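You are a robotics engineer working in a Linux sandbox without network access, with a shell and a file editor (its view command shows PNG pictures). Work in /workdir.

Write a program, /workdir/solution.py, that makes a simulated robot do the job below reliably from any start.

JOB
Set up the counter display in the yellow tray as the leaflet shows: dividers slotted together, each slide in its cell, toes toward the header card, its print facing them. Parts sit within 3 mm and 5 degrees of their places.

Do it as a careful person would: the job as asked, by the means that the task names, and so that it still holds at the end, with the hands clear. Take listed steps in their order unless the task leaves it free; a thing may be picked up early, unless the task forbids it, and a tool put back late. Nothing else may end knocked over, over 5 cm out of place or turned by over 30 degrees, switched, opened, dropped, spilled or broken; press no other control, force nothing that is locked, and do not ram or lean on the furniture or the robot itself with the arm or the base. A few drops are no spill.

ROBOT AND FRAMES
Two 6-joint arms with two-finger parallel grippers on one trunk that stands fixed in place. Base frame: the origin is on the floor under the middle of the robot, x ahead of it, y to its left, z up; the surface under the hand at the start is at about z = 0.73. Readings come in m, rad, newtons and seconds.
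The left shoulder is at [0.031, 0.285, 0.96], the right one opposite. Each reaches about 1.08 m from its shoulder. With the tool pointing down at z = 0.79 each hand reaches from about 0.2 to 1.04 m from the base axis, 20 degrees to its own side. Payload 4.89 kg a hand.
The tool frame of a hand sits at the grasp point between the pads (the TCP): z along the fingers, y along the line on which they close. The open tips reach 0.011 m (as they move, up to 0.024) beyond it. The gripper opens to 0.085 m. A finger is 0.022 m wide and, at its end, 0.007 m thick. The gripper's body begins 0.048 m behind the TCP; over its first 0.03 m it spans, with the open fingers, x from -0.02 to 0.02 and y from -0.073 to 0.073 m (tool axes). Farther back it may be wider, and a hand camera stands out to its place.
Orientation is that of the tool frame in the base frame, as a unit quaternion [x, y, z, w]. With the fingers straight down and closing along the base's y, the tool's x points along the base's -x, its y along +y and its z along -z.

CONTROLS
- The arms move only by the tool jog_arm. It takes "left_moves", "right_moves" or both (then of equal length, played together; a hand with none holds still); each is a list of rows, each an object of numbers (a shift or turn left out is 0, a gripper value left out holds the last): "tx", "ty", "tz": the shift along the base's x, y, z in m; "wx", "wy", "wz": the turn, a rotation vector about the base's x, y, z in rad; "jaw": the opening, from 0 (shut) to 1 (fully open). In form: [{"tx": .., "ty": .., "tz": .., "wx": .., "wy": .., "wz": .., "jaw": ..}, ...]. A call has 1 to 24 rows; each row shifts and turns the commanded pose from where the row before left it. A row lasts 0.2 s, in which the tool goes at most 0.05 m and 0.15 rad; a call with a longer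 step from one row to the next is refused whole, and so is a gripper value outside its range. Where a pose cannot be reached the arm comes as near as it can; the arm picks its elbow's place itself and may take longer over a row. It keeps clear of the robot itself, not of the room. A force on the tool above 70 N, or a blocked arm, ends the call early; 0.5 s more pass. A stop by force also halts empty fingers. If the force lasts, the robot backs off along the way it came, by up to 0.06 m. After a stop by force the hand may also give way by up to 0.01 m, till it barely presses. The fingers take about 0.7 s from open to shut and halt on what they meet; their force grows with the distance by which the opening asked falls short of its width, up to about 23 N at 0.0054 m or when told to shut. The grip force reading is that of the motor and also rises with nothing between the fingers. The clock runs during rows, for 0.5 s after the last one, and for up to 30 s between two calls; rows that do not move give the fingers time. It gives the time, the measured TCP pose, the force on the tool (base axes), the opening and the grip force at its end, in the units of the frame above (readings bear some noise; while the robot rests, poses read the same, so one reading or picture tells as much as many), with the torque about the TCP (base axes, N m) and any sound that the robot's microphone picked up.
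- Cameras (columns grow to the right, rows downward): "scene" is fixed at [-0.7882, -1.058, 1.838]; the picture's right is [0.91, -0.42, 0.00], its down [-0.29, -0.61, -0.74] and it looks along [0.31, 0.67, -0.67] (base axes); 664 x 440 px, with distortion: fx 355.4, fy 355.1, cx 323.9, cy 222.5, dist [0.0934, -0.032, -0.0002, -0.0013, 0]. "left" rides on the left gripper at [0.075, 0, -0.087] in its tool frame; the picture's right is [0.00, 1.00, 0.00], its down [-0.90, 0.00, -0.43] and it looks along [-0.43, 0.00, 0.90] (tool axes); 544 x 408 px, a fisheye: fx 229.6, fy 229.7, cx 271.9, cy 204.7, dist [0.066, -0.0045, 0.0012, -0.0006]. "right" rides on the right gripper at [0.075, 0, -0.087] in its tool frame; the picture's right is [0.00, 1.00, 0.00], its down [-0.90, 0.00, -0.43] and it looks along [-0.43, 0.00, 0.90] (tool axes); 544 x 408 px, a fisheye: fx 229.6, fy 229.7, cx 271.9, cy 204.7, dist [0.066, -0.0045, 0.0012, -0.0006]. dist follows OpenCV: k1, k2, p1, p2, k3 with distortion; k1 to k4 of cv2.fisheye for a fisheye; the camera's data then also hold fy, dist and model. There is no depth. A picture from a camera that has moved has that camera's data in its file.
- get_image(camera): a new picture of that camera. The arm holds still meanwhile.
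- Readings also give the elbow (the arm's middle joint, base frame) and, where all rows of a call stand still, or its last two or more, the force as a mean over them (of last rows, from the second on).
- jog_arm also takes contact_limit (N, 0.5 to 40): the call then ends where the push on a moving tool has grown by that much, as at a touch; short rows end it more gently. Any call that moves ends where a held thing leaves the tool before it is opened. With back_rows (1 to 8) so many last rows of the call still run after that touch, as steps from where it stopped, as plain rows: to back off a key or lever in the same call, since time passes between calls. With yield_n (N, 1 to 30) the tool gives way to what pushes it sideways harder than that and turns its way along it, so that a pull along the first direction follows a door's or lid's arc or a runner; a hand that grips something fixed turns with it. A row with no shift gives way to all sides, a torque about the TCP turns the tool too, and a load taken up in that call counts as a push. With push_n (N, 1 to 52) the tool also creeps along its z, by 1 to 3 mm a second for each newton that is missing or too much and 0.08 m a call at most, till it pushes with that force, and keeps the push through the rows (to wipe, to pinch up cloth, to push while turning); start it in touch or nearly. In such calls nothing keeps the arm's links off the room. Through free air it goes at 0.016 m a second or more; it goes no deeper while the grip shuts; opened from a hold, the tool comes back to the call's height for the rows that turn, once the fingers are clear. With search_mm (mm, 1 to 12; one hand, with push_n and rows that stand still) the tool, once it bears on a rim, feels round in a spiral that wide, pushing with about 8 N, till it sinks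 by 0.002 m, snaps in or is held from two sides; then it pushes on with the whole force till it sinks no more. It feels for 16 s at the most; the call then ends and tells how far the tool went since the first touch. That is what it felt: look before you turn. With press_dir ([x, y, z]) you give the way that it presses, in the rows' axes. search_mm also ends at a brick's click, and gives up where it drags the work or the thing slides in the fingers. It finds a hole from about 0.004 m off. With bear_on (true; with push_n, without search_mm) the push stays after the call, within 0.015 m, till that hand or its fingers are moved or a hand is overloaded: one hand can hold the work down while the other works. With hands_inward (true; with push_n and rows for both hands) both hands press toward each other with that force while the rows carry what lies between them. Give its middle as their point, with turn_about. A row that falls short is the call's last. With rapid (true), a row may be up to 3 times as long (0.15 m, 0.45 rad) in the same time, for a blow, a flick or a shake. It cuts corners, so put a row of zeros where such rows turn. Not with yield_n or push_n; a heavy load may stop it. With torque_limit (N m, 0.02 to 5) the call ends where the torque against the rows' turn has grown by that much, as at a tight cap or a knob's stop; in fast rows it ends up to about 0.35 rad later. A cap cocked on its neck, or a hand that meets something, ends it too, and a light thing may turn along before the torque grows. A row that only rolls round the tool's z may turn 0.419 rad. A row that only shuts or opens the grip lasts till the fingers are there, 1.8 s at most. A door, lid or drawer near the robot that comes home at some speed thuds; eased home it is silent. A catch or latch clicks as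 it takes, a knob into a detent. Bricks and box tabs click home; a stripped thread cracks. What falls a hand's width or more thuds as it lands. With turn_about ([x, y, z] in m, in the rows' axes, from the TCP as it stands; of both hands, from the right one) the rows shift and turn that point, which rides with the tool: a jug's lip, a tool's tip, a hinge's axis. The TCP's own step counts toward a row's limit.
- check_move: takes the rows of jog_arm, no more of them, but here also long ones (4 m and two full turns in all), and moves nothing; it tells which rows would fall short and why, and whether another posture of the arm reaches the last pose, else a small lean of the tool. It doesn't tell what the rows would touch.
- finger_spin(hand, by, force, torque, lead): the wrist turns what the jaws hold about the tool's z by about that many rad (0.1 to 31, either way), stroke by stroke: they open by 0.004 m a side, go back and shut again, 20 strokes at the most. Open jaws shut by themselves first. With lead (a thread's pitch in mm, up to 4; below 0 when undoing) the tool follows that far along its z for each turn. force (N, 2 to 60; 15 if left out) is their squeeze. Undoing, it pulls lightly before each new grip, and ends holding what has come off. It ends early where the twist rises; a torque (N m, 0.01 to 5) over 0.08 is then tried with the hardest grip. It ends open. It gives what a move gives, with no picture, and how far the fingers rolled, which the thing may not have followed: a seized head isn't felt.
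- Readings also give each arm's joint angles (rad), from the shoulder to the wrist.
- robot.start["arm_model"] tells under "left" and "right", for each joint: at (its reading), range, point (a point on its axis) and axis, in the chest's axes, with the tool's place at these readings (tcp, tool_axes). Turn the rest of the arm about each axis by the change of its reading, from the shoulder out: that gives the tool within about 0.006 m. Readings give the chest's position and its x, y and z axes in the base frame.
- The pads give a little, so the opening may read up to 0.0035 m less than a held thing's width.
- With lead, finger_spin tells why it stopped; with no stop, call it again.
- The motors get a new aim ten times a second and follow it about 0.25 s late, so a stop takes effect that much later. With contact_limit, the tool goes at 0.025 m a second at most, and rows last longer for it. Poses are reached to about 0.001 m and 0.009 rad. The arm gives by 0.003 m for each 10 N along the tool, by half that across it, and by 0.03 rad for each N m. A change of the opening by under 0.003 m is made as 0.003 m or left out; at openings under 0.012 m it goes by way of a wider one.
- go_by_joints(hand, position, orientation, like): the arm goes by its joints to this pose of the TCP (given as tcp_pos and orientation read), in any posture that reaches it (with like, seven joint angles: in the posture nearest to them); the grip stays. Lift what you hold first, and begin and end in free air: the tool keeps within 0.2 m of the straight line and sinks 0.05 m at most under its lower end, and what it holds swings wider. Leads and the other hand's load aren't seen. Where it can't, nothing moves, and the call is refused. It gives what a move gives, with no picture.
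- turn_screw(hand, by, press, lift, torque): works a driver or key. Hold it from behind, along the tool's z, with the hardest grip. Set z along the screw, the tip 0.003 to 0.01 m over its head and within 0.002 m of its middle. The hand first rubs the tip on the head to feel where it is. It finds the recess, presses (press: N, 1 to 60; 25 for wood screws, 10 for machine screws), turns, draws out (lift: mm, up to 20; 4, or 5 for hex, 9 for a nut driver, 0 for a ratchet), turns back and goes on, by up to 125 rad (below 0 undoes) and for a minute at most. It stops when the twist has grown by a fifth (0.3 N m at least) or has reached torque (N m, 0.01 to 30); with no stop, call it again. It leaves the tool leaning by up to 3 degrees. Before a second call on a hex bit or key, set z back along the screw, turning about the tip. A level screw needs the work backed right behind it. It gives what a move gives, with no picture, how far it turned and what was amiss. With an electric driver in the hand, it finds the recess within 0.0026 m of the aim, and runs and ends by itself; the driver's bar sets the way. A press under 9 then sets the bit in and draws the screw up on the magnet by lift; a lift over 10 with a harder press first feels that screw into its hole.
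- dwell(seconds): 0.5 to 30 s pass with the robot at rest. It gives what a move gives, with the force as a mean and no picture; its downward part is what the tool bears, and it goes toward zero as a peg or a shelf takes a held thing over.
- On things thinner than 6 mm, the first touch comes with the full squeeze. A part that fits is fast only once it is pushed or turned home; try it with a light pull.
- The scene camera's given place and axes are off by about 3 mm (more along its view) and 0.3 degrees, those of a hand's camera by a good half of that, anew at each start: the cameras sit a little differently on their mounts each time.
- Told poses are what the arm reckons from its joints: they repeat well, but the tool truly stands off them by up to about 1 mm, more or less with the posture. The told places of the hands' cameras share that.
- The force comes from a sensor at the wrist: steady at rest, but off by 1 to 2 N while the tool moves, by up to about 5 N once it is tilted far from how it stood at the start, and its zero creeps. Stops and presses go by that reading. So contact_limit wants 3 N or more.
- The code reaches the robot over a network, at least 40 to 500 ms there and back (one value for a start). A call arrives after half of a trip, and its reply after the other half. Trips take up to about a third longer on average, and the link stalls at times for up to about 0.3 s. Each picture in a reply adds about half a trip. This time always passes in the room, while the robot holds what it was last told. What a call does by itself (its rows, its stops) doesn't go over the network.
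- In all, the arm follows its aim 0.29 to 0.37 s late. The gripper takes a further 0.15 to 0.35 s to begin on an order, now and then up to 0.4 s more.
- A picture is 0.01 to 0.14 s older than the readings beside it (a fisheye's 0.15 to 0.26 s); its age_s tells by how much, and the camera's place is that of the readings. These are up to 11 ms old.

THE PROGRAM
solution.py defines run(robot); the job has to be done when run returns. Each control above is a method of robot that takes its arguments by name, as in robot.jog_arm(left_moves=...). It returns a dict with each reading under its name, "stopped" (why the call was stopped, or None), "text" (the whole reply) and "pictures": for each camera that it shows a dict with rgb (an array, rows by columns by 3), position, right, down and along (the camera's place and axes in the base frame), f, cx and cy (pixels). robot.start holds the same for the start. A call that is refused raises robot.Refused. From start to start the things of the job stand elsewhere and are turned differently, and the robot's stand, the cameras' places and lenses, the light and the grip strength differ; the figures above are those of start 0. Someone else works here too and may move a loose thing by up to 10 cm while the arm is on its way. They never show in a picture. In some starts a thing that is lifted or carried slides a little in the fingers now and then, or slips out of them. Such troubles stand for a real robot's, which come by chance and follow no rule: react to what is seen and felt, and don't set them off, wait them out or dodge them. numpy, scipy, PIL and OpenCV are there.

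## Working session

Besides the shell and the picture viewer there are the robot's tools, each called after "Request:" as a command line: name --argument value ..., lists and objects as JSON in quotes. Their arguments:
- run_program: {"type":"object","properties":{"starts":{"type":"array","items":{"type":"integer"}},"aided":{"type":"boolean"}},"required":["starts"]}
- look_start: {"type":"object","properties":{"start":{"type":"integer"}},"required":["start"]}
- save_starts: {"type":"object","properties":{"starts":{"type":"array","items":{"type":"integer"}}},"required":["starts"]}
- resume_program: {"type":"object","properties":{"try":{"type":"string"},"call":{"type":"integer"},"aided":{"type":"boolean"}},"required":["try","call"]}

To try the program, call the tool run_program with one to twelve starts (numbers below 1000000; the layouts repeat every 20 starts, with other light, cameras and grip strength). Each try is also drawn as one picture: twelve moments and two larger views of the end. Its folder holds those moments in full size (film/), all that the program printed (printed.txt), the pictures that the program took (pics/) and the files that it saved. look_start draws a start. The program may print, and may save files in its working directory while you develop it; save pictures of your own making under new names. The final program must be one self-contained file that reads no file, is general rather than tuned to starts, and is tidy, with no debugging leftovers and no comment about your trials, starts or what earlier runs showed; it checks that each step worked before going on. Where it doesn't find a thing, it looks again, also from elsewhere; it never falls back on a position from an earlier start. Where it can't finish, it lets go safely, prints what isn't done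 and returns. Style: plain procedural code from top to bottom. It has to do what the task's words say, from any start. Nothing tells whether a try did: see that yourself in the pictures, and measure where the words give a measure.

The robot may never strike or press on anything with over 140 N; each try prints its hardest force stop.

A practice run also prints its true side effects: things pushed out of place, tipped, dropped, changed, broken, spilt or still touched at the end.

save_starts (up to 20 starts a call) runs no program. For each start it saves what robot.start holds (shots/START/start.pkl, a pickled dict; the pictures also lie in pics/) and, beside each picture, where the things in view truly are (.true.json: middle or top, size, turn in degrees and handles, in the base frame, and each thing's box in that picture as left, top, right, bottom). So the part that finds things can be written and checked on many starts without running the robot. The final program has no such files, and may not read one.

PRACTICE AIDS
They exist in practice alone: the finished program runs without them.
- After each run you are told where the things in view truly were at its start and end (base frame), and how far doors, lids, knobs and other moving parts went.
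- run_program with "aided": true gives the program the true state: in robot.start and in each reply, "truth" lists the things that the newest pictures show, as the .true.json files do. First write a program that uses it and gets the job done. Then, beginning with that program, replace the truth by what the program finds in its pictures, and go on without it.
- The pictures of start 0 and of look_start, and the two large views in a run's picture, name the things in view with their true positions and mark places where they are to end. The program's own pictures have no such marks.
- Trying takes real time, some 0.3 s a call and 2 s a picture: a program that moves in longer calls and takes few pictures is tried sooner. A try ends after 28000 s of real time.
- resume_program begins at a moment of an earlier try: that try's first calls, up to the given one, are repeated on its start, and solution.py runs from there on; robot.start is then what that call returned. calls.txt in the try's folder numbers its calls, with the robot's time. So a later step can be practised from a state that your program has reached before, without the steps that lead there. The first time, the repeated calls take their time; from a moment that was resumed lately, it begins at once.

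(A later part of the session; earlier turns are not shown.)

View /tmp/sheet.png

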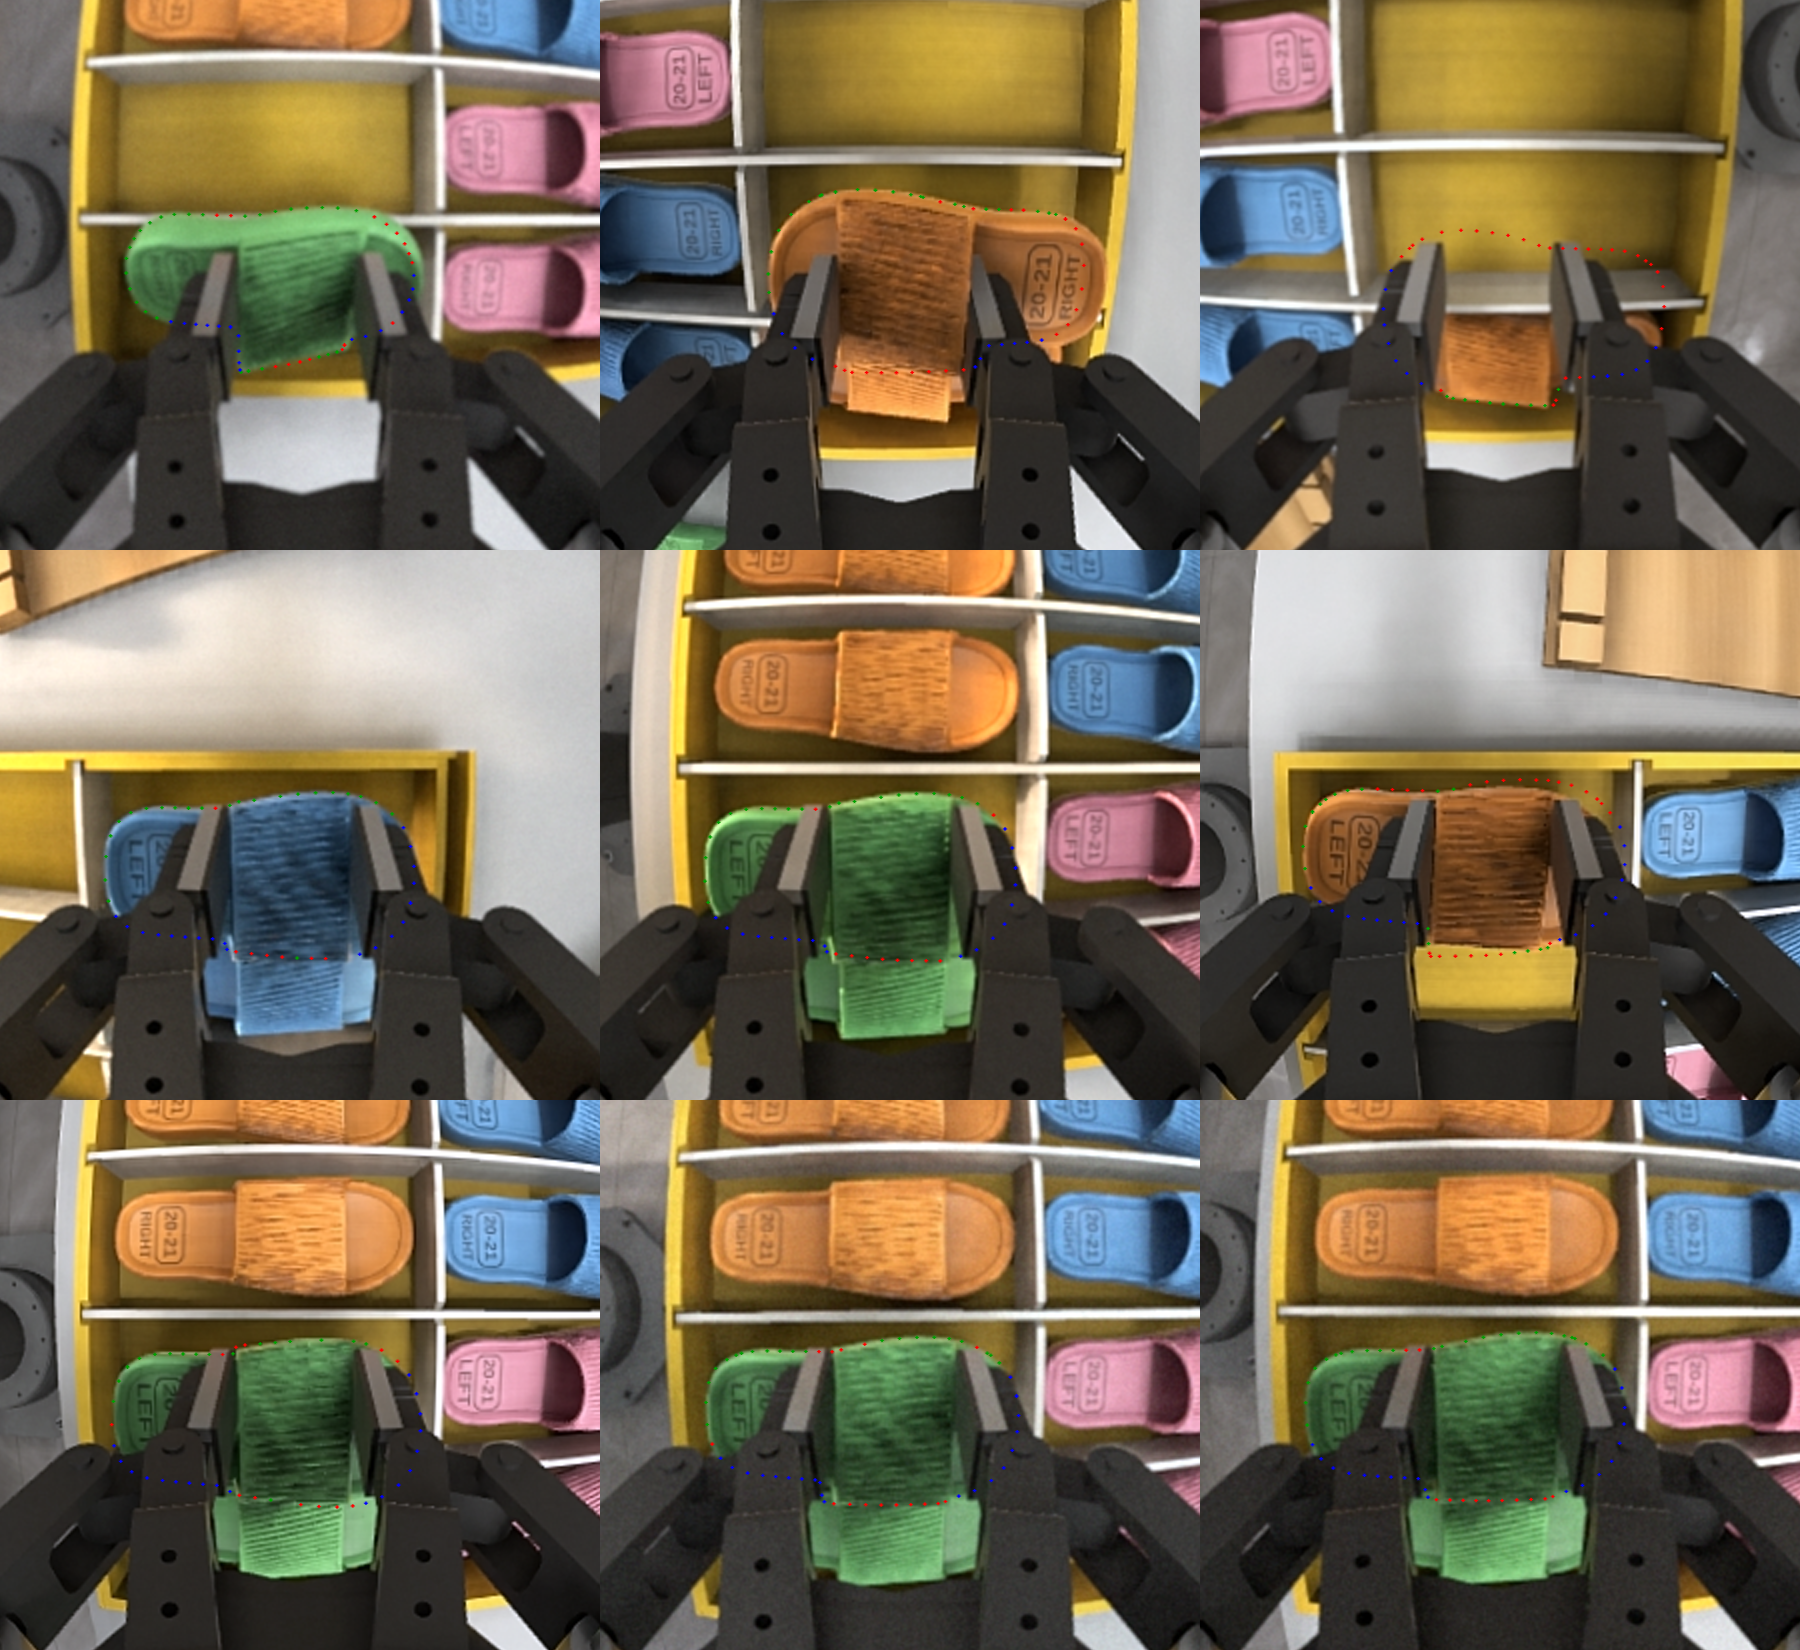

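```bash
cd /workdir; wc -l src/*.py; cat src/h_slides.py
```

```text
  123 src/a_head.py
  199 src/b_vision.py
  222 src/c_cards.py
  118 src/d_slides.py
  159 src/e_arms.py
   93 src/f_tray.py
  498 src/g_cards.py
  265 src/h_slides.py
   93 src/i_run.py
 1770 total


# ---------------------------------------------------------------- setting the slides

def cell_of(colour, foot):
    row, column = {"blue": (1, 1), "pink": (1, -1), "orange": (-1, 1), "green": (-1, -1)}[colour]
    return pose((CROSS_X + row * CELL_X / 2, (column + SIDE[foot] / 2) * CELL_Y, FLOOR))


def strap_grip(yaw, lean):
    """The tool's pose in a slide's frame for a grip on the strap, fore and aft, with the tips above the sole.
    The pads cover one leg of the strap's arch: squeezed at its crown alone, the slide tips over."""
    sine, cosine = abs(np.sin(np.radians(lean))), np.cos(np.radians(lean))
    aside = 0.012 * cosine ** 2 * (1 if lean > 0 else -1)
    return pose(STRAP * X, yaw) @ tool((aside, 0, 0.016 + 0.011 * sine + 0.014 * cosine), lean=lean) @ pose(-0.008 * Z)


def can_reach(hand, target):
    """Whether a hand can work at this pose and above it, with its body and its camera higher than the tray."""
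    return (abs(heading(target)) < 135 and tilt_of(target) > 133 and placed(target, CAMERA)[2] > TABLE + 0.085
            and all(slack(hand, shifted(target, lift * Z)) > SPARE for lift in (0, CARRY)))


def slide_grip(places):
    """A grip with which the right arm reaches a slide at all these places, or None."""
    side = -90 if places[-1][0, 0] > 0 else 90
    for yaw, lean in ((side, -25), (side, -12), (side, 0), (-side, 0), (-side, 15), (side, 15)):
        if all(can_reach("right", place @ strap_grip(yaw, lean)) for place in places):
            return strap_grip(yaw, lean)
    return None


def nearly_at(hand, place, grip):
    """The pose closest to its place, rolled if need be, to which a hand can bring a slide; or None."""
    for roll in sorted(range(-35, 36, 5), key=abs):
        slide = place @ pose((0, 0, 0.016 + 0.02 * abs(np.sin(np.radians(roll)))), roll=roll) @ pose(-0.016 * Z)
        if can_reach(hand, slide @ grip):
            return slide
    return None


def look_down_on(w, slide, grip):
    """A picture from straight above a slide, with the hand turned as for this grip."""
    return look_from(w, "right", camera_at(slide[:3, 3] + 0.19 * Z, heading(slide @ grip), -25), TABLE + 0.1)


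def unset(w, colour):
    return [(colour, foot) for foot in SIDE if (colour, foot) not in w.done]


def find_slide(w, colour):
    """A slide of this colour that has not been set yet. If none stands about, it is taken to be astray in the tray."""
    done = [w.tray @ cell_of(*slide) for slide in w.done]
    for x, y, z, yaw in ((0.02, -0.54, 0.31, -90), (0.05, -0.2, 0.31, 90), (0.03, -0.35, 0.23, 90),
                         (-0.05, -0.7, 0.31, -90), (0, -0.38, 0.23, -90), (0, -0.3, 0.31, -90), (0, 0.1, 0.31, -90)):
        view = look_from(w, "right", camera_over(w.tray, (x - w.offset, y, z), yaw, -15))
        for slide in search_slides(view, colour):
            if all(gap(slide, other)[0] > 0.035 for other in done + w.missed):
                return slide
    w.slide, w.spot, w.missed = unset(w, colour)[0], w.tray, []
    raise Trouble(f"no {colour} slide was found")


def read_foot(view, slide):
    """The foot that is printed on a slide, or None if the word is not clear."""
    scores = word_scores(view, slide)
    foot = max(scores, key=scores.get)
    return foot if scores[foot] > max(0.4, scores[OTHER[foot]] + 0.08) else None


def read_slide(w, colour, guess, grip):
    """The exact pose of a slide, and its foot. A guess that proves false is left out of the next search."""
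    w.missed.append(guess)
    view = look_down_on(w, guess, grip)
    slide, share = fit_either_way(view, guess, colour)
    if share < 0.7:
        raise Trouble(f"the {colour} slide is not where it was")
    w.missed = []
    foot = read_foot(view, slide)
    if foot is None:
        raise Trouble(f"the word on the {colour} slide could not be read")
    if (colour, foot) in w.done:
        recheck_slide(w, (colour, foot))
        raise Trouble(f"both {colour} slides read as {foot} ones")
    return slide, foot


def draw_slide_near(w, slide):
    """Takes a slide that is out of reach by the sides of its heel, and draws it toward the arm."""
    grip = tool((-0.04, 0, 0.01), 0 if slide[0, 0] > 0 else 180, 35) @ pose(-0.021 * Z)
    travel(w, "right", shifted(slide @ grip, 0.05 * Z), opening=0.054)
    if feel(w, "right", slide @ grip) > 0.005:
        raise Trouble("the fingers met something beside the slide")
    set_jaws(w, "right", 0.033)
    feel(w, "right", shifted(w.at["right"], -0.045 * facing(slide)[:3, 0]), 10)
    let_go(w, "right", 0.054)


def take_slide(w, hand, slide, grip):
    w.hand, w.grip, w.spot = hand, grip, slide
    move(w, hand, shifted(slide @ grip, 0.032 * Z), pace=0.02, opening=SLIDE_OPEN)
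    if feel(w, hand, slide @ grip) > 0.009:
        raise Trouble("the fingers met something above the slide")
    grasp(w, hand, SLIDE_SHUT, (SLIDE_SHUT, STRAP_LONG))


def take_from_table(w, colour):
    cells = [w.tray @ cell_of(colour, foot) for foot in SIDE]
    for _ in range(4):
        slide = find_slide(w, colour)
        grip = slide_grip([slide, *cells])
        if grip is not None:
            slide, foot = read_slide(w, colour, slide, grip)
            grip = slide_grip([slide, *cells])
        if grip is not None:
            w.slide = colour, foot
            return take_slide(w, "right", slide, grip)
        draw_slide_near(w, slide)
    raise Trouble(f"the {colour} slide is out of reach")


def find_stray(w, colour):
    """The pose of a slide that has left the fingers, from pictures all round the place; or None."""
    others = [w.tray @ cell_of(*slide) for slide in w.done if slide[0] == colour]
    for yaws, out in (((-100, 0, 100), 0.1), ((120, 40, -60), 0.13)):
        posts = [pose((*w.spot[:2, 3], TABLE), yaw) @ camera_at((-out, 0, 0.25), lean=10) for yaw in yaws]
        slide = search_stray([look_from(w, "right", post) for post in posts], colour, w.spot[:3, 3], others)
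        if slide is not None:
            return slide
    return None


def take_stray(w, slide):
    """Takes a slide, however it lies, with the hand and the grip that bring it best into its cell."""
    choices = []
    for hand, yaw, lean in product(SIDE, (-90, 90), range(-95, 96, 5)):
        grip = strap_grip(yaw, lean)
        laid = nearly_at(hand, w.tray @ cell_of(*w.slide), grip)
        if laid is not None and can_reach(hand, slide @ grip) and not w.holds[hand]:
            cost = (180 - tilt_of(slide @ grip)) ** 2 + 0.5 * lean ** 2 + 3 * tilt_of(laid) ** 2
            choices.append((cost + 400 * (hand == "left"), hand, yaw, lean))
    if not choices:
        raise Trouble("the slide lies so that it cannot be taken")
    _, hand, yaw, lean = min(choices)
    park(w, OTHER[hand])
    travel(w, hand, shifted(slide @ strap_grip(yaw, lean), 0.04 * Z), opening=SLIDE_OPEN)
    take_slide(w, hand, slide, strap_grip(yaw, lean))


def see_slide(w):
    """Looks whether the slide has slid in the fingers, and if so, how it lies now."""
    view = look(w, w.hand)
    see_tray(w, view)
    model = slide_model(TINT[w.slide[0]], w.width[w.hand] / STRAP_LONG)
    held = w.at[w.hand] @ inverse(w.grip)
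    slide, share = fit_pose([view], held, model, [0.0001, 0.003, 0.0005, 1, 1, 0.5], (8, 5, 3, 2))
    if share < 0.4:
        slide, share = fit_pose([view], held, model, [0.0001, 0.008, 0.005, 12, 2, 2], (8, 5, 3, 2))
    if share > 0.55 and np.any(np.greater(gap(slide, held), (0.0025, 8))):
        w.grip = inverse(slide) @ w.at[w.hand]


def laying(w, lift):
    """The tool pose that holds the slide so high above its place."""
    if not w.holds[w.hand]:
        raise Trouble("the slide slipped out of the fingers")
    slide = nearly_at(w.hand, w.tray @ cell_of(*w.slide), w.grip)
    if slide is None:
        raise Trouble("the slide's cell is out of reach")
    return shifted(slide @ w.grip, lift * Z)


def carry_slide(w):
    above = laying(w, CARRY)
    travel(w, w.hand, above, max(above[2, 3], w.at[w.hand][2, 3] + 0.05), pace=0.03)
    see_slide(w)
    move(w, w.hand, laying(w, 0.042), pace=0.01)


def lay_slide(w):
    """Lowers the held slide to its cell's floor, and lets go of it."""
    if feel(w, w.hand, laying(w, 0.005), 3) > 0.007:
        raise Trouble("the slide did not enter its cell")
    feel(w, w.hand, laying(w, 0.0015), 5, 0.002)
    let_go(w, w.hand, SLIDE_OPEN - 0.004)


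def settle_slide(w):
    """Checks and measures the slide in its cell, and shifts it until it lies true."""
    park(w, "left")
    (colour, foot), cell = w.slide, cell_of(*w.slide)
    for tries_left in (3, 2, 1, 0):
        grip = slide_grip([w.tray @ cell])
        if grip is None:
            raise Trouble("the tray is out of reach")
        view = look_down_on(w, w.tray @ cell, grip)
        see_tray(w, view)
        slide, share = fit_slide(view, w.tray @ cell, colour)
        distance, angle = gap(slide, w.tray @ cell)
        if share < 0.7 or distance > 0.012:
            raise Trouble(f"the {colour} slide is not lying in its cell")
        if read_foot(view, slide) == OTHER[foot]:
            w.slide = colour, OTHER[foot]
            w.done = [other for other in w.done if other != w.slide]
            raise Trouble(f"the {colour} slide lies in the other foot's cell")
        if distance < (0.0016 if tries_left > 1 else 0.0022) and angle < 3:
            w.done.append(w.slide)
            w.slide = None
            return
        if tries_left:
            take_slide(w, "right", slide, grip)
            lay_slide(w)
    raise Trouble(f"the {colour} slide does not stay in its place")


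def recheck_slide(w, slide):
    w.done.remove(slide)
    w.slide, w.spot = slide, w.tray @ cell_of(*slide)
    settle_slide(w)


def set_slide(w, colour):
    park(w, "left")
    stray = find_stray(w, colour) if w.slide else None
    if stray is None or (tilt_of(stray) < 10 and stray[2, 3] < TABLE + 0.008 and gap(stray, w.tray)[0] > TRAY_X):
        w.slide = None
        take_from_table(w, colour)
    elif np.any(np.greater(gap(stray, w.tray @ cell_of(*w.slide)), (0.01, 10))):
        take_stray(w, stray)
    if w.holds[w.hand]:
        carry_slide(w)
        lay_slide(w)
    settle_slide(w)


def set_pair(w, colour):
    keep_tray_near(w)
    while unset(w, colour):
        set_slide(w, colour)


def check_slides(w):
    """Looks at all slides together, and closely at any that seems to have been shifted."""
    for colour in HUES:
        set_pair(w, colour)
    view = look_from(w, "right", camera_over(w.tray, (0, -0.06, 0.27), -90, -25))
    see_tray(w, view)
    places = {slide: w.tray @ cell_of(*slide) for slide in w.done}
    for slide, place in places.items():
        seen, share = fit_slide(view, place, slide[0], (4, 2, 2))
        if share < 0.4 or np.any(np.greater(gap(seen, place), (0.002, 3))):
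            recheck_slide(w, slide)


def check_slides_meanwhile(w):
    """A falling header card may have shifted slides. They are seen to while the left hand waits with the card."""
    hold_card_aside(w)
    card, grip = w.card, w.grip
    w.card, w.hand = None, "right"
    try:
        persist(w, check_slides)
        park(w, "right")
    finally:
        w.card = card
        take_hold(w, "left", grip)
```

```bash
cd /workdir; cat src/g_cards.py | head -330
```

```text
# ---------------------------------------------------------------- taking the cards

def find_stand(w):
    park(w, "right")
    for x, y, yaw in ((0.03, 0.2, 90), (-0.1, 0.3, 0), (0.1, 0.25, 90), (0.05, 0.35, 90), (-0.1, 0.42, 0)):
        view = look_from(w, "left", camera_over(w.tray, (x, y, 0.33), yaw, -5))
        stand = search_stand(view, w.slots)
        if stand is not None:
            w.stand = stand
            return view
    raise Trouble("the card stand was not found")


def see_stand(w, view):
    stand, share = fit_pose([view], w.stand, stand_model(w.slots), flat(0.004, 1.5))
    if share < 0.55:
        raise Trouble("the card stand is not where it was")
    w.stand = stand


def header_grip(places):
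    """The most upright grip on the header card with which the left arm reaches these places well, or None."""
    grips = [tool((-along, 0, HEADER_HIGH - 0.003), lean=lean)
             for along, lean in ((0, 0), (0, 15), (0, 30), (0.04, 30))]
    spare = [min(slack("left", shifted(place @ grip, 0.06 * Z)) for place in places) for grip in grips]
    return grips[np.argmax(np.minimum(spare, 2 * SPARE))] if max(spare) > SPARE else None


def top_grip(kind, place):
    """The tool's pose in a card's frame for setting it into this place."""
    if kind != "header":
        return tool((0 if kind == "cross" else -0.022, 0, DIVIDER_HIGH + 0.005))
    grip = header_grip([place])
    if grip is None:
        raise Trouble("the header card's slot is out of reach")
    return grip


def take_from_stand(w, kind, place):
    view = find_stand(w)
    forward = inverse(w.stand) @ facing(w.stand)
    slot, grip, opening = HEADER_SLOT, top_grip(kind, place), 0.016
    if kind == "header":
        grip, opening = header_grip([w.stand @ in_stand(slot) @ forward, place @ forward]), 0.035
        if grip is None:
            raise Trouble("the header card is out of reach")
    elif kind == "cross":
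        slot = max(w.slots, key=lambda slot: notch_depth(view, w.stand @ in_stand(slot)))
    else:
        slot = w.slots[0]
    if slot == STAND_SLOTS[-1]:
        grip = tool((0.008 - LENGTH[kind] / 2, 0, DIVIDER_HIGH + 0.008), lean=28)

    def target(lift):
        return shifted(w.stand @ in_stand(slot) @ forward @ grip, lift * Z)

    travel(w, "left", within_reach("left", raised(target(0.05), TABLE + 0.19)), opening=opening)
    see_stand(w, look(w, "left"))
    move(w, "left", target(0.04), pace=0.025)
    see_stand(w, look(w, "left"))
    move(w, "left", target(0.03), pace=0.01)
    if feel(w, "left", target(0)) > 0.004:
        raise Trouble("the fingers met something above the card")
    grasp(w, "left", 0, (0, 2 * CARD))
    w.card = kind
    take_hold(w, "left", forward @ grip)
    w.slots = [other for other in w.slots if other != slot]
    lift_card(w)


def sag(w):
    """How far an end of the heavy header card may sink when it is held off its middle."""
    return 0.3 * abs(w.grip[0, 3]) * (w.card == "header")


def lift_card(w):
    """Raises the card until it is clear of the tray, and of the header card if that stands in its way."""
    corners = [(side * LENGTH[w.card] / 2, 0, z) for side in (1, -1) for z in (0, HIGH[w.card])]
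    lowest = placed(w.spot, corners)[:, 2].min()
    clear = TABLE + (0.16 if w.card != "header" and w.stand[0, 0] < 0 else 0.068) + sag(w)
    move(w, "left", shifted(w.at["left"], max(0.03, clear - lowest) * Z), pace=0.008)


def carry_over_tray(w):
    across = (w.tray - w.spot @ pose(HIGH[w.card] / 2 * Z))[:3, 3] * (1, 1, 0)
    move(w, "left", within_reach("left", shifted(w.at["left"], across)), pace=0.03)


def held(w, card):
    """The tool pose that brings the held card to this pose."""
    if not w.holds[w.hand]:
        raise Trouble("the card slipped out of the fingers")
    return card @ w.grip


def watch_from(w, spot, yaw):
    """Brings the right camera to where it sees a card over this spot, looking along this yaw of the tray."""
    post = pose((*spot[:2], TABLE), yaw_of(facing(w.tray)) + yaw) @ camera_at((-0.28, 0, 0.22), lean=38)
    travel(w, "right", post, opening=JAW_SPAN)


def watch_place(w, place):
    spot = (w.tray @ place)[:3, 3]
    if w.card == "long":
        watch_from(w, spot, 100)
    elif spot[0] < w.tray[0, 3] - 0.1:
        watch_from(w, spot, 125)
    else:
        watch_from(w, spot, np.degrees(np.arccos(min(1, (spot[0] - 0.29) / 0.28))))


def see_card(w):
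    """Finds how the card lies in the left fingers. Gives the tray's pose in the same picture."""
    view = look(w, "right")
    tray, share = fit_tray(view, w.tray)
    if share < 0.3:
        raise Trouble("the tray is not where it was")
    fingers, model = tray @ inverse(w.tray) @ w.at["left"], card_model(w.card)

    def fitted(slip, pivot):
        def card_at(values):
            return fingers @ pose(values[:3] + slip * X, pitch=values[3] + pivot) @ inverse(w.grip)

        card = card_at(fit(lambda values: [(view, card_at(values), model)], [0.005, 0.0003, 0.005, 4], (8, 4, 2, 2)))
        return card, agreement(view, card, model)

    card, share = fitted(0, 0)
    if share < 0.75:
        card, share = best_of(fitted(slip, pivot) for slip in (-0.012, 0, 0.012) for pivot in range(-24, 25, 6))
    if share < 0.55:
        raise Trouble("the card was not seen in the fingers")
    w.grip = inverse(right_way_up([view], w.card, card)) @ fingers
    return tray


# ---------------------------------------------------------------- picking up a fallen card

def other_cards(w):
    """The kinds and poses of the cards that stand in the tray or in the stand."""
    cards = [(kind, w.tray @ place) for kind, place in w.cards]
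    cards += [("long", w.stand @ in_stand(slot)) for slot in w.slots]
    return cards + [("header", w.stand @ in_stand(HEADER_SLOT))] * (w.card != "header")


def find_fallen_card(w):
    """Looks for the card from a row of places across it, since a wall may hide it from one side."""
    posts = ((-0.2, 0.24, 15), (-0.1, 0.28, 0), (0, 0.3, -15), (0.1, 0.3, -30), (0.2, 0.3, -40))
    for turn, enough in ((0, 0.6), (50, 0.6), (-50, 0.6), (0, 0.5)):
        near = pose((*w.spot[:2, 3], TABLE), yaw_of(w.spot) + turn)
        across = pose(near[:3, 3], (yaw_of(near) + 135) % 180 - 45)
        views = [look_from(w, "left", across @ camera_at((x, 0, z), lean=lean)) for x, z, lean in posts]
        card, share = best_of(search_card(views[first:first + 3], w.card, near, other_cards(w)) for first in range(3))
        if share > enough:
            return right_way_up(views, w.card, card)
    raise Trouble("the fallen card was not found")


def obstacles(w):
    """Boxes round all that stands near a fallen card; each is a frame, half its length and width, and its top."""
    boxes = [(w.tray, (2, 2, 0)), (w.tray, (TRAY_X, TRAY_Y, FLOOR + (SOLE if w.done else 0))),
             (w.stand, (0.11, STAND_Y, STAND_BASE))]
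    boxes += [(w.tray @ cell_of(*slide) @ pose(STRAP * X), (0.027, 0.03, SLIDE_HIGH)) for slide in w.done]
    for side in (1, -1):
        boxes += [(w.tray @ pose(side * 0.148 * X), (0.0055, TRAY_Y, BACK_RIM if side > 0 else RIM)),
                  (w.tray @ pose(side * 0.136 * Y), (TRAY_X, 0.0035, RIM)),
                  (w.stand @ pose(side * 0.095 * X), (0.01, STAND_Y, STAND_RAIL))]
    return boxes + [(card, (LENGTH[kind] / 2, HIGH[kind] / 12, HIGH[kind] + 0.002)) for kind, card in other_cards(w)]


def room_for_hand(boxes, target, opening, shut, way):
    """How near a hand comes to each of these boxes as it goes to this pose, shuts there, and moves on by this way."""
    def outline(half):
        corners = [(0.011, half, 0.021), (0.011, half + 0.007, 0.021), (0.011, half + 0.014, 0.009),
                   (0.011, half + 0.014, -0.016), (0.014, half + 0.031, -0.024), (0.02, 0.066, -0.07),
                   (0.04, 0.066, -0.1)]
        profile = np.concatenate([np.linspace(a, b, 6) for a, b in zip(corners, corners[1:])])
        return np.concatenate([profile * (x, y, 1) for x in (-1, 0, 1) for y in (-1, 1)]
                              + [CAMERA + 0.022 * np.array(list(product((-1, 0, 1), repeat=3)))])

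    points = [outline(opening / 2) - back * Z for back in (0, 0.02, 0.04)]
    points = placed(target, np.concatenate(points + [outline(shut / 2), outline((opening + shut) / 4)]))
    points = np.concatenate([points + part * way for part in np.linspace(0, 1, 1 + int(np.linalg.norm(way) / 0.008))])
    local = np.array([placed(inverse(frame), points) for frame, _ in boxes])
    local[..., :2] = np.abs(local[..., :2])
    return (local - np.array([size for _, size in boxes])[:, None]).max(axis=2).min(axis=1)


def best_approach(w, options, way=0):
    """Of these options (tool pose, opening, opening when shut, dislike, ...), the best that has room and has not
    failed yet; or None. The wide header card leaves little choice, so for it the hand may graze a box."""
    boxes, choices = obstacles(w), []
    for option in options:
        target, opening, shut, dislike = option[:4]
        if (tilt_of(target) > 118 and abs(heading(target)) < 140 and slack("left", shifted(target, 0.1 * Z)) > SPARE
                and not any(np.all(np.less(gap(target, missed), (0.015, 10))) for missed in w.missed)):
            room = room_for_hand(boxes, target, opening, shut, way)
            if room.min() > (-0.0025 if w.card == "header" else 0):
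                cramped = np.sum(0.004 - room[room < 0.004])
                choices.append((dislike + (180 - tilt_of(target)) / 2 + 8000 * cramped, option))
    return min(choices, key=lambda choice: choice[0], default=(0, None))[1]


def card_grips(kind, card):
    """Ways to take a card, by its faces or across its edges; each ends with the grip that results once the
    fingers have turned the card square to them. An upright card may stand in a slot, and must not be turned."""
    end = LENGTH[kind] / 2 - 0.015
    spots = [*product((-0.1, -0.033, 0.033, 0.1), (-28, 0, 28)), (-end, 28), (-end, 0), (end, 0), (end, -28)]
    for (along, lean), yaw, side in product(spots, (0, 180), (1, -1)):
        middle = pose((along, 0, HIGH[kind] / 2))
        hand = pose(pitch=-lean) @ tool((0, 0, 0), yaw)
        dislike = 100 * abs(along) + abs(lean) / 4
        for askew, deep in product(range(-45, 46, 15) if abs(card[2, 2]) < 0.96 else [0], (0.01, 0.004, -0.001)):
            rim = middle @ pose(roll=90 - 90 * side) @ pose((HIGH[kind] / 2 - deep) * Z)
            before, after = (rim @ pose(roll=roll) @ hand @ pose(-0.014 * Z) for roll in (askew, 0))
            yield (card @ before, 0.018 + abs(askew) * 0.0003, CARD,
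                   dislike + abs(askew) + 10 * (side < 0) + 3300 * (0.01 - deep), after)
        if kind != "header":
            pinch = middle @ pose(roll=90 * side) @ hand @ pose(-0.021 * Z)
            yield card @ pinch, DIVIDER_HIGH + 0.011, DIVIDER_HIGH, dislike + 20, pinch


def reach_for_card(w, target, opening, beyond):
    """Brings the left fingers to this pose, and gently a little beyond. Gives the empty hand's load."""
    w.missed.append(target)
    ready = target @ pose(-0.035 * Z)
    travel(w, "left", within_reach("left", raised(ready, TABLE + 0.19)), opening=opening)
    move(w, "left", ready, pace=0.005, contact_limit=4)
    empty = w.load["left"]
    if feel(w, "left", target @ pose(beyond * Z), 3, 0.002) > 0.004 + 2 * beyond:
        raise Trouble("the fingers met something beside the card")
    return empty


def take_fallen_card(w, target, opening, shut, grip):
    """Lifts the card, and lets it down again if the load or the fingers' opening shows that more comes along."""
    empty = reach_for_card(w, target, opening, 0.003 * (shut > CARD))
    grasp(w, "left", 0, (shut - 0.005, shut + 0.003 if shut > CARD else opening - 0.004))
    take_hold(w, "left", grip)
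    taken = w.at["left"]
    lift_card(w)
    if w.load["left"] > empty + 2.7 or w.width["left"] > shut + 0.0015:
        feel(w, "left", taken)
        let_go(w, "left", w.width["left"] + 0.012)
        raise Trouble("something else came up with the card")
    w.missed = []


def card_touches(kind, card, level, lengthwise):
    """Ways to move a card with the shut fingers: from on top of it or, lengthwise, from behind its far end."""
    high = HIGH[kind] / 2
    ups = (-0.008, 0, 0.008) if abs(card[2, 2]) < 0.96 else [np.sign(card[2, 2]) * high]
    spots = [(placed(card, (along, 0, high + up)), 100 + 1000 * abs(up) + 50 * abs(along))
             for along, up in product((-0.13, -0.07, 0, 0.07, 0.13), ups)]
    if lengthwise:
        lifts = (0, 0.004, max(0, placed(card, high * Z)[2] - TABLE - 0.01))
        spots += [(placed(level, (LENGTH[kind] / 2 + 0.02, aside, lift)), 1000 * abs(aside))
                  for aside, lift in product(np.arange(-4, 5) * 0.004, lifts)]
    for (spot, dislike), roll, yaw, lean in product(spots, (-25, -12, 0, 12, 25), (-90, 0, 90), (0, 25)):
        target = pose(spot + 0.002 * Z, yaw_of(level), -lean, roll) @ tool((0, 0, 0), yaw) @ pose(-0.021 * Z)
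        yield target, 0, 0, dislike


def draw_card_out(w, card):
    """Moves a card that leaves no room for a grip: on the tray's floor away from the wall, and elsewhere toward the
    robot, until its end stands out beyond the tray or the other cards."""
    middle = placed(card, HIGH[w.card] / 2 * Z)
    level, inward = facing(pose((*middle[:2], TABLE), yaw_of(card))), (w.tray[:3, 3] - middle) * (1, 1, 0)
    (along, across, _), on_top = inward @ level[:3, :3], middle[2] > TABLE + 0.025
    lengthwise = on_top or np.linalg.norm(inward) > TRAY_Y
    pull = 0.05 if on_top else max(0.05, 0.08 - along)
    way = level[:3, :3] @ (-pull * X if lengthwise else 0.04 * np.sign(across) * Y)
    touch = best_approach(w, card_touches(w.card, card, level, lengthwise), way)
    if touch is None:
        w.missed = []
        raise Trouble("the card lies so that it cannot be taken")
    reach_for_card(w, touch[0], 0, 0.006)
    jog(w, "left", steps_to(w.at["left"], shifted(w.at["left"], way), 0.004), push_n=4, press_dir=[0, 0, -1])
    move(w, "left", w.at["left"] @ pose(-0.04 * Z), pace=0.01)
    w.spot, w.missed = shifted(card, way), []
    look_at_tray(w)


def fallen_home(w, card, place):
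    if tilt_of(card) > 5 or gap(card, w.tray @ place)[0] > 0.012:
        return False
    park(w, "left")
    watch_place(w, place)
    view = look(w, "right")
    park(w, "right")
    return seated(view, w.card, fit_tray(view, w.tray)[0] @ place)


def trued(w, card):
    """A card seen nearly flat on the table or the tray's floor lies flat; a nearly upright divider is upright."""
    middle, top = pose(HIGH[w.card] / 2 * Z), pose(HIGH[w.card] * Z)
    x, y, z = (card @ middle)[:3, 3]
    ground = TABLE + FLOOR * (gap(card, w.tray)[0] < TRAY_Y)
    if abs(card[2, 1]) > 0.98 and z < ground + 0.0045:
        return pose((x, y, ground + CARD / 2), yaw_of(card), roll=90 * np.sign(card[2, 1])) @ inverse(middle)
    if w.card != "header" and tilt_of(card) < 22:
        return card @ top @ pose(roll=-np.degrees(np.arcsin(card[2, 1]))) @ inverse(top)
    return card


def retake_card(w, place):
    """Takes up the card that has left the fingers, unless it has fallen home."""
    for _ in range(3):
        card = w.spot = trued(w, find_fallen_card(w))
        if fallen_home(w, card, place):
            return
        choice = best_approach(w, card_grips(w.card, card))
        if choice is not None:
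            return take_fallen_card(w, *choice[:3], choice[4])
        draw_card_out(w, card)
    raise Trouble("the card could not be freed")


def presenting(w, middle, yaw):
    """The left tool's pose, from above and with this heading, that holds the card level with its middle here."""
    grip = pose(-HIGH[w.card] / 2 * Z) @ w.grip
    level = pose(roll=-np.degrees(np.arctan2(grip[1, 2], -grip[2, 2]))) @ grip
    return pose(middle, yaw - heading(level)) @ level


def hold_card_aside(w):
    """Makes way for the right hand. The card waits low over the stand, where a fall would do the least harm."""
    height = (0.068 + sag(w) if w.card == "header" else 0.16) + HIGH[w.card] / 2
    target = within_reach("left", presenting(w, w.stand[:3, 3] + height * Z, yaw_of(facing(w.stand))))
```

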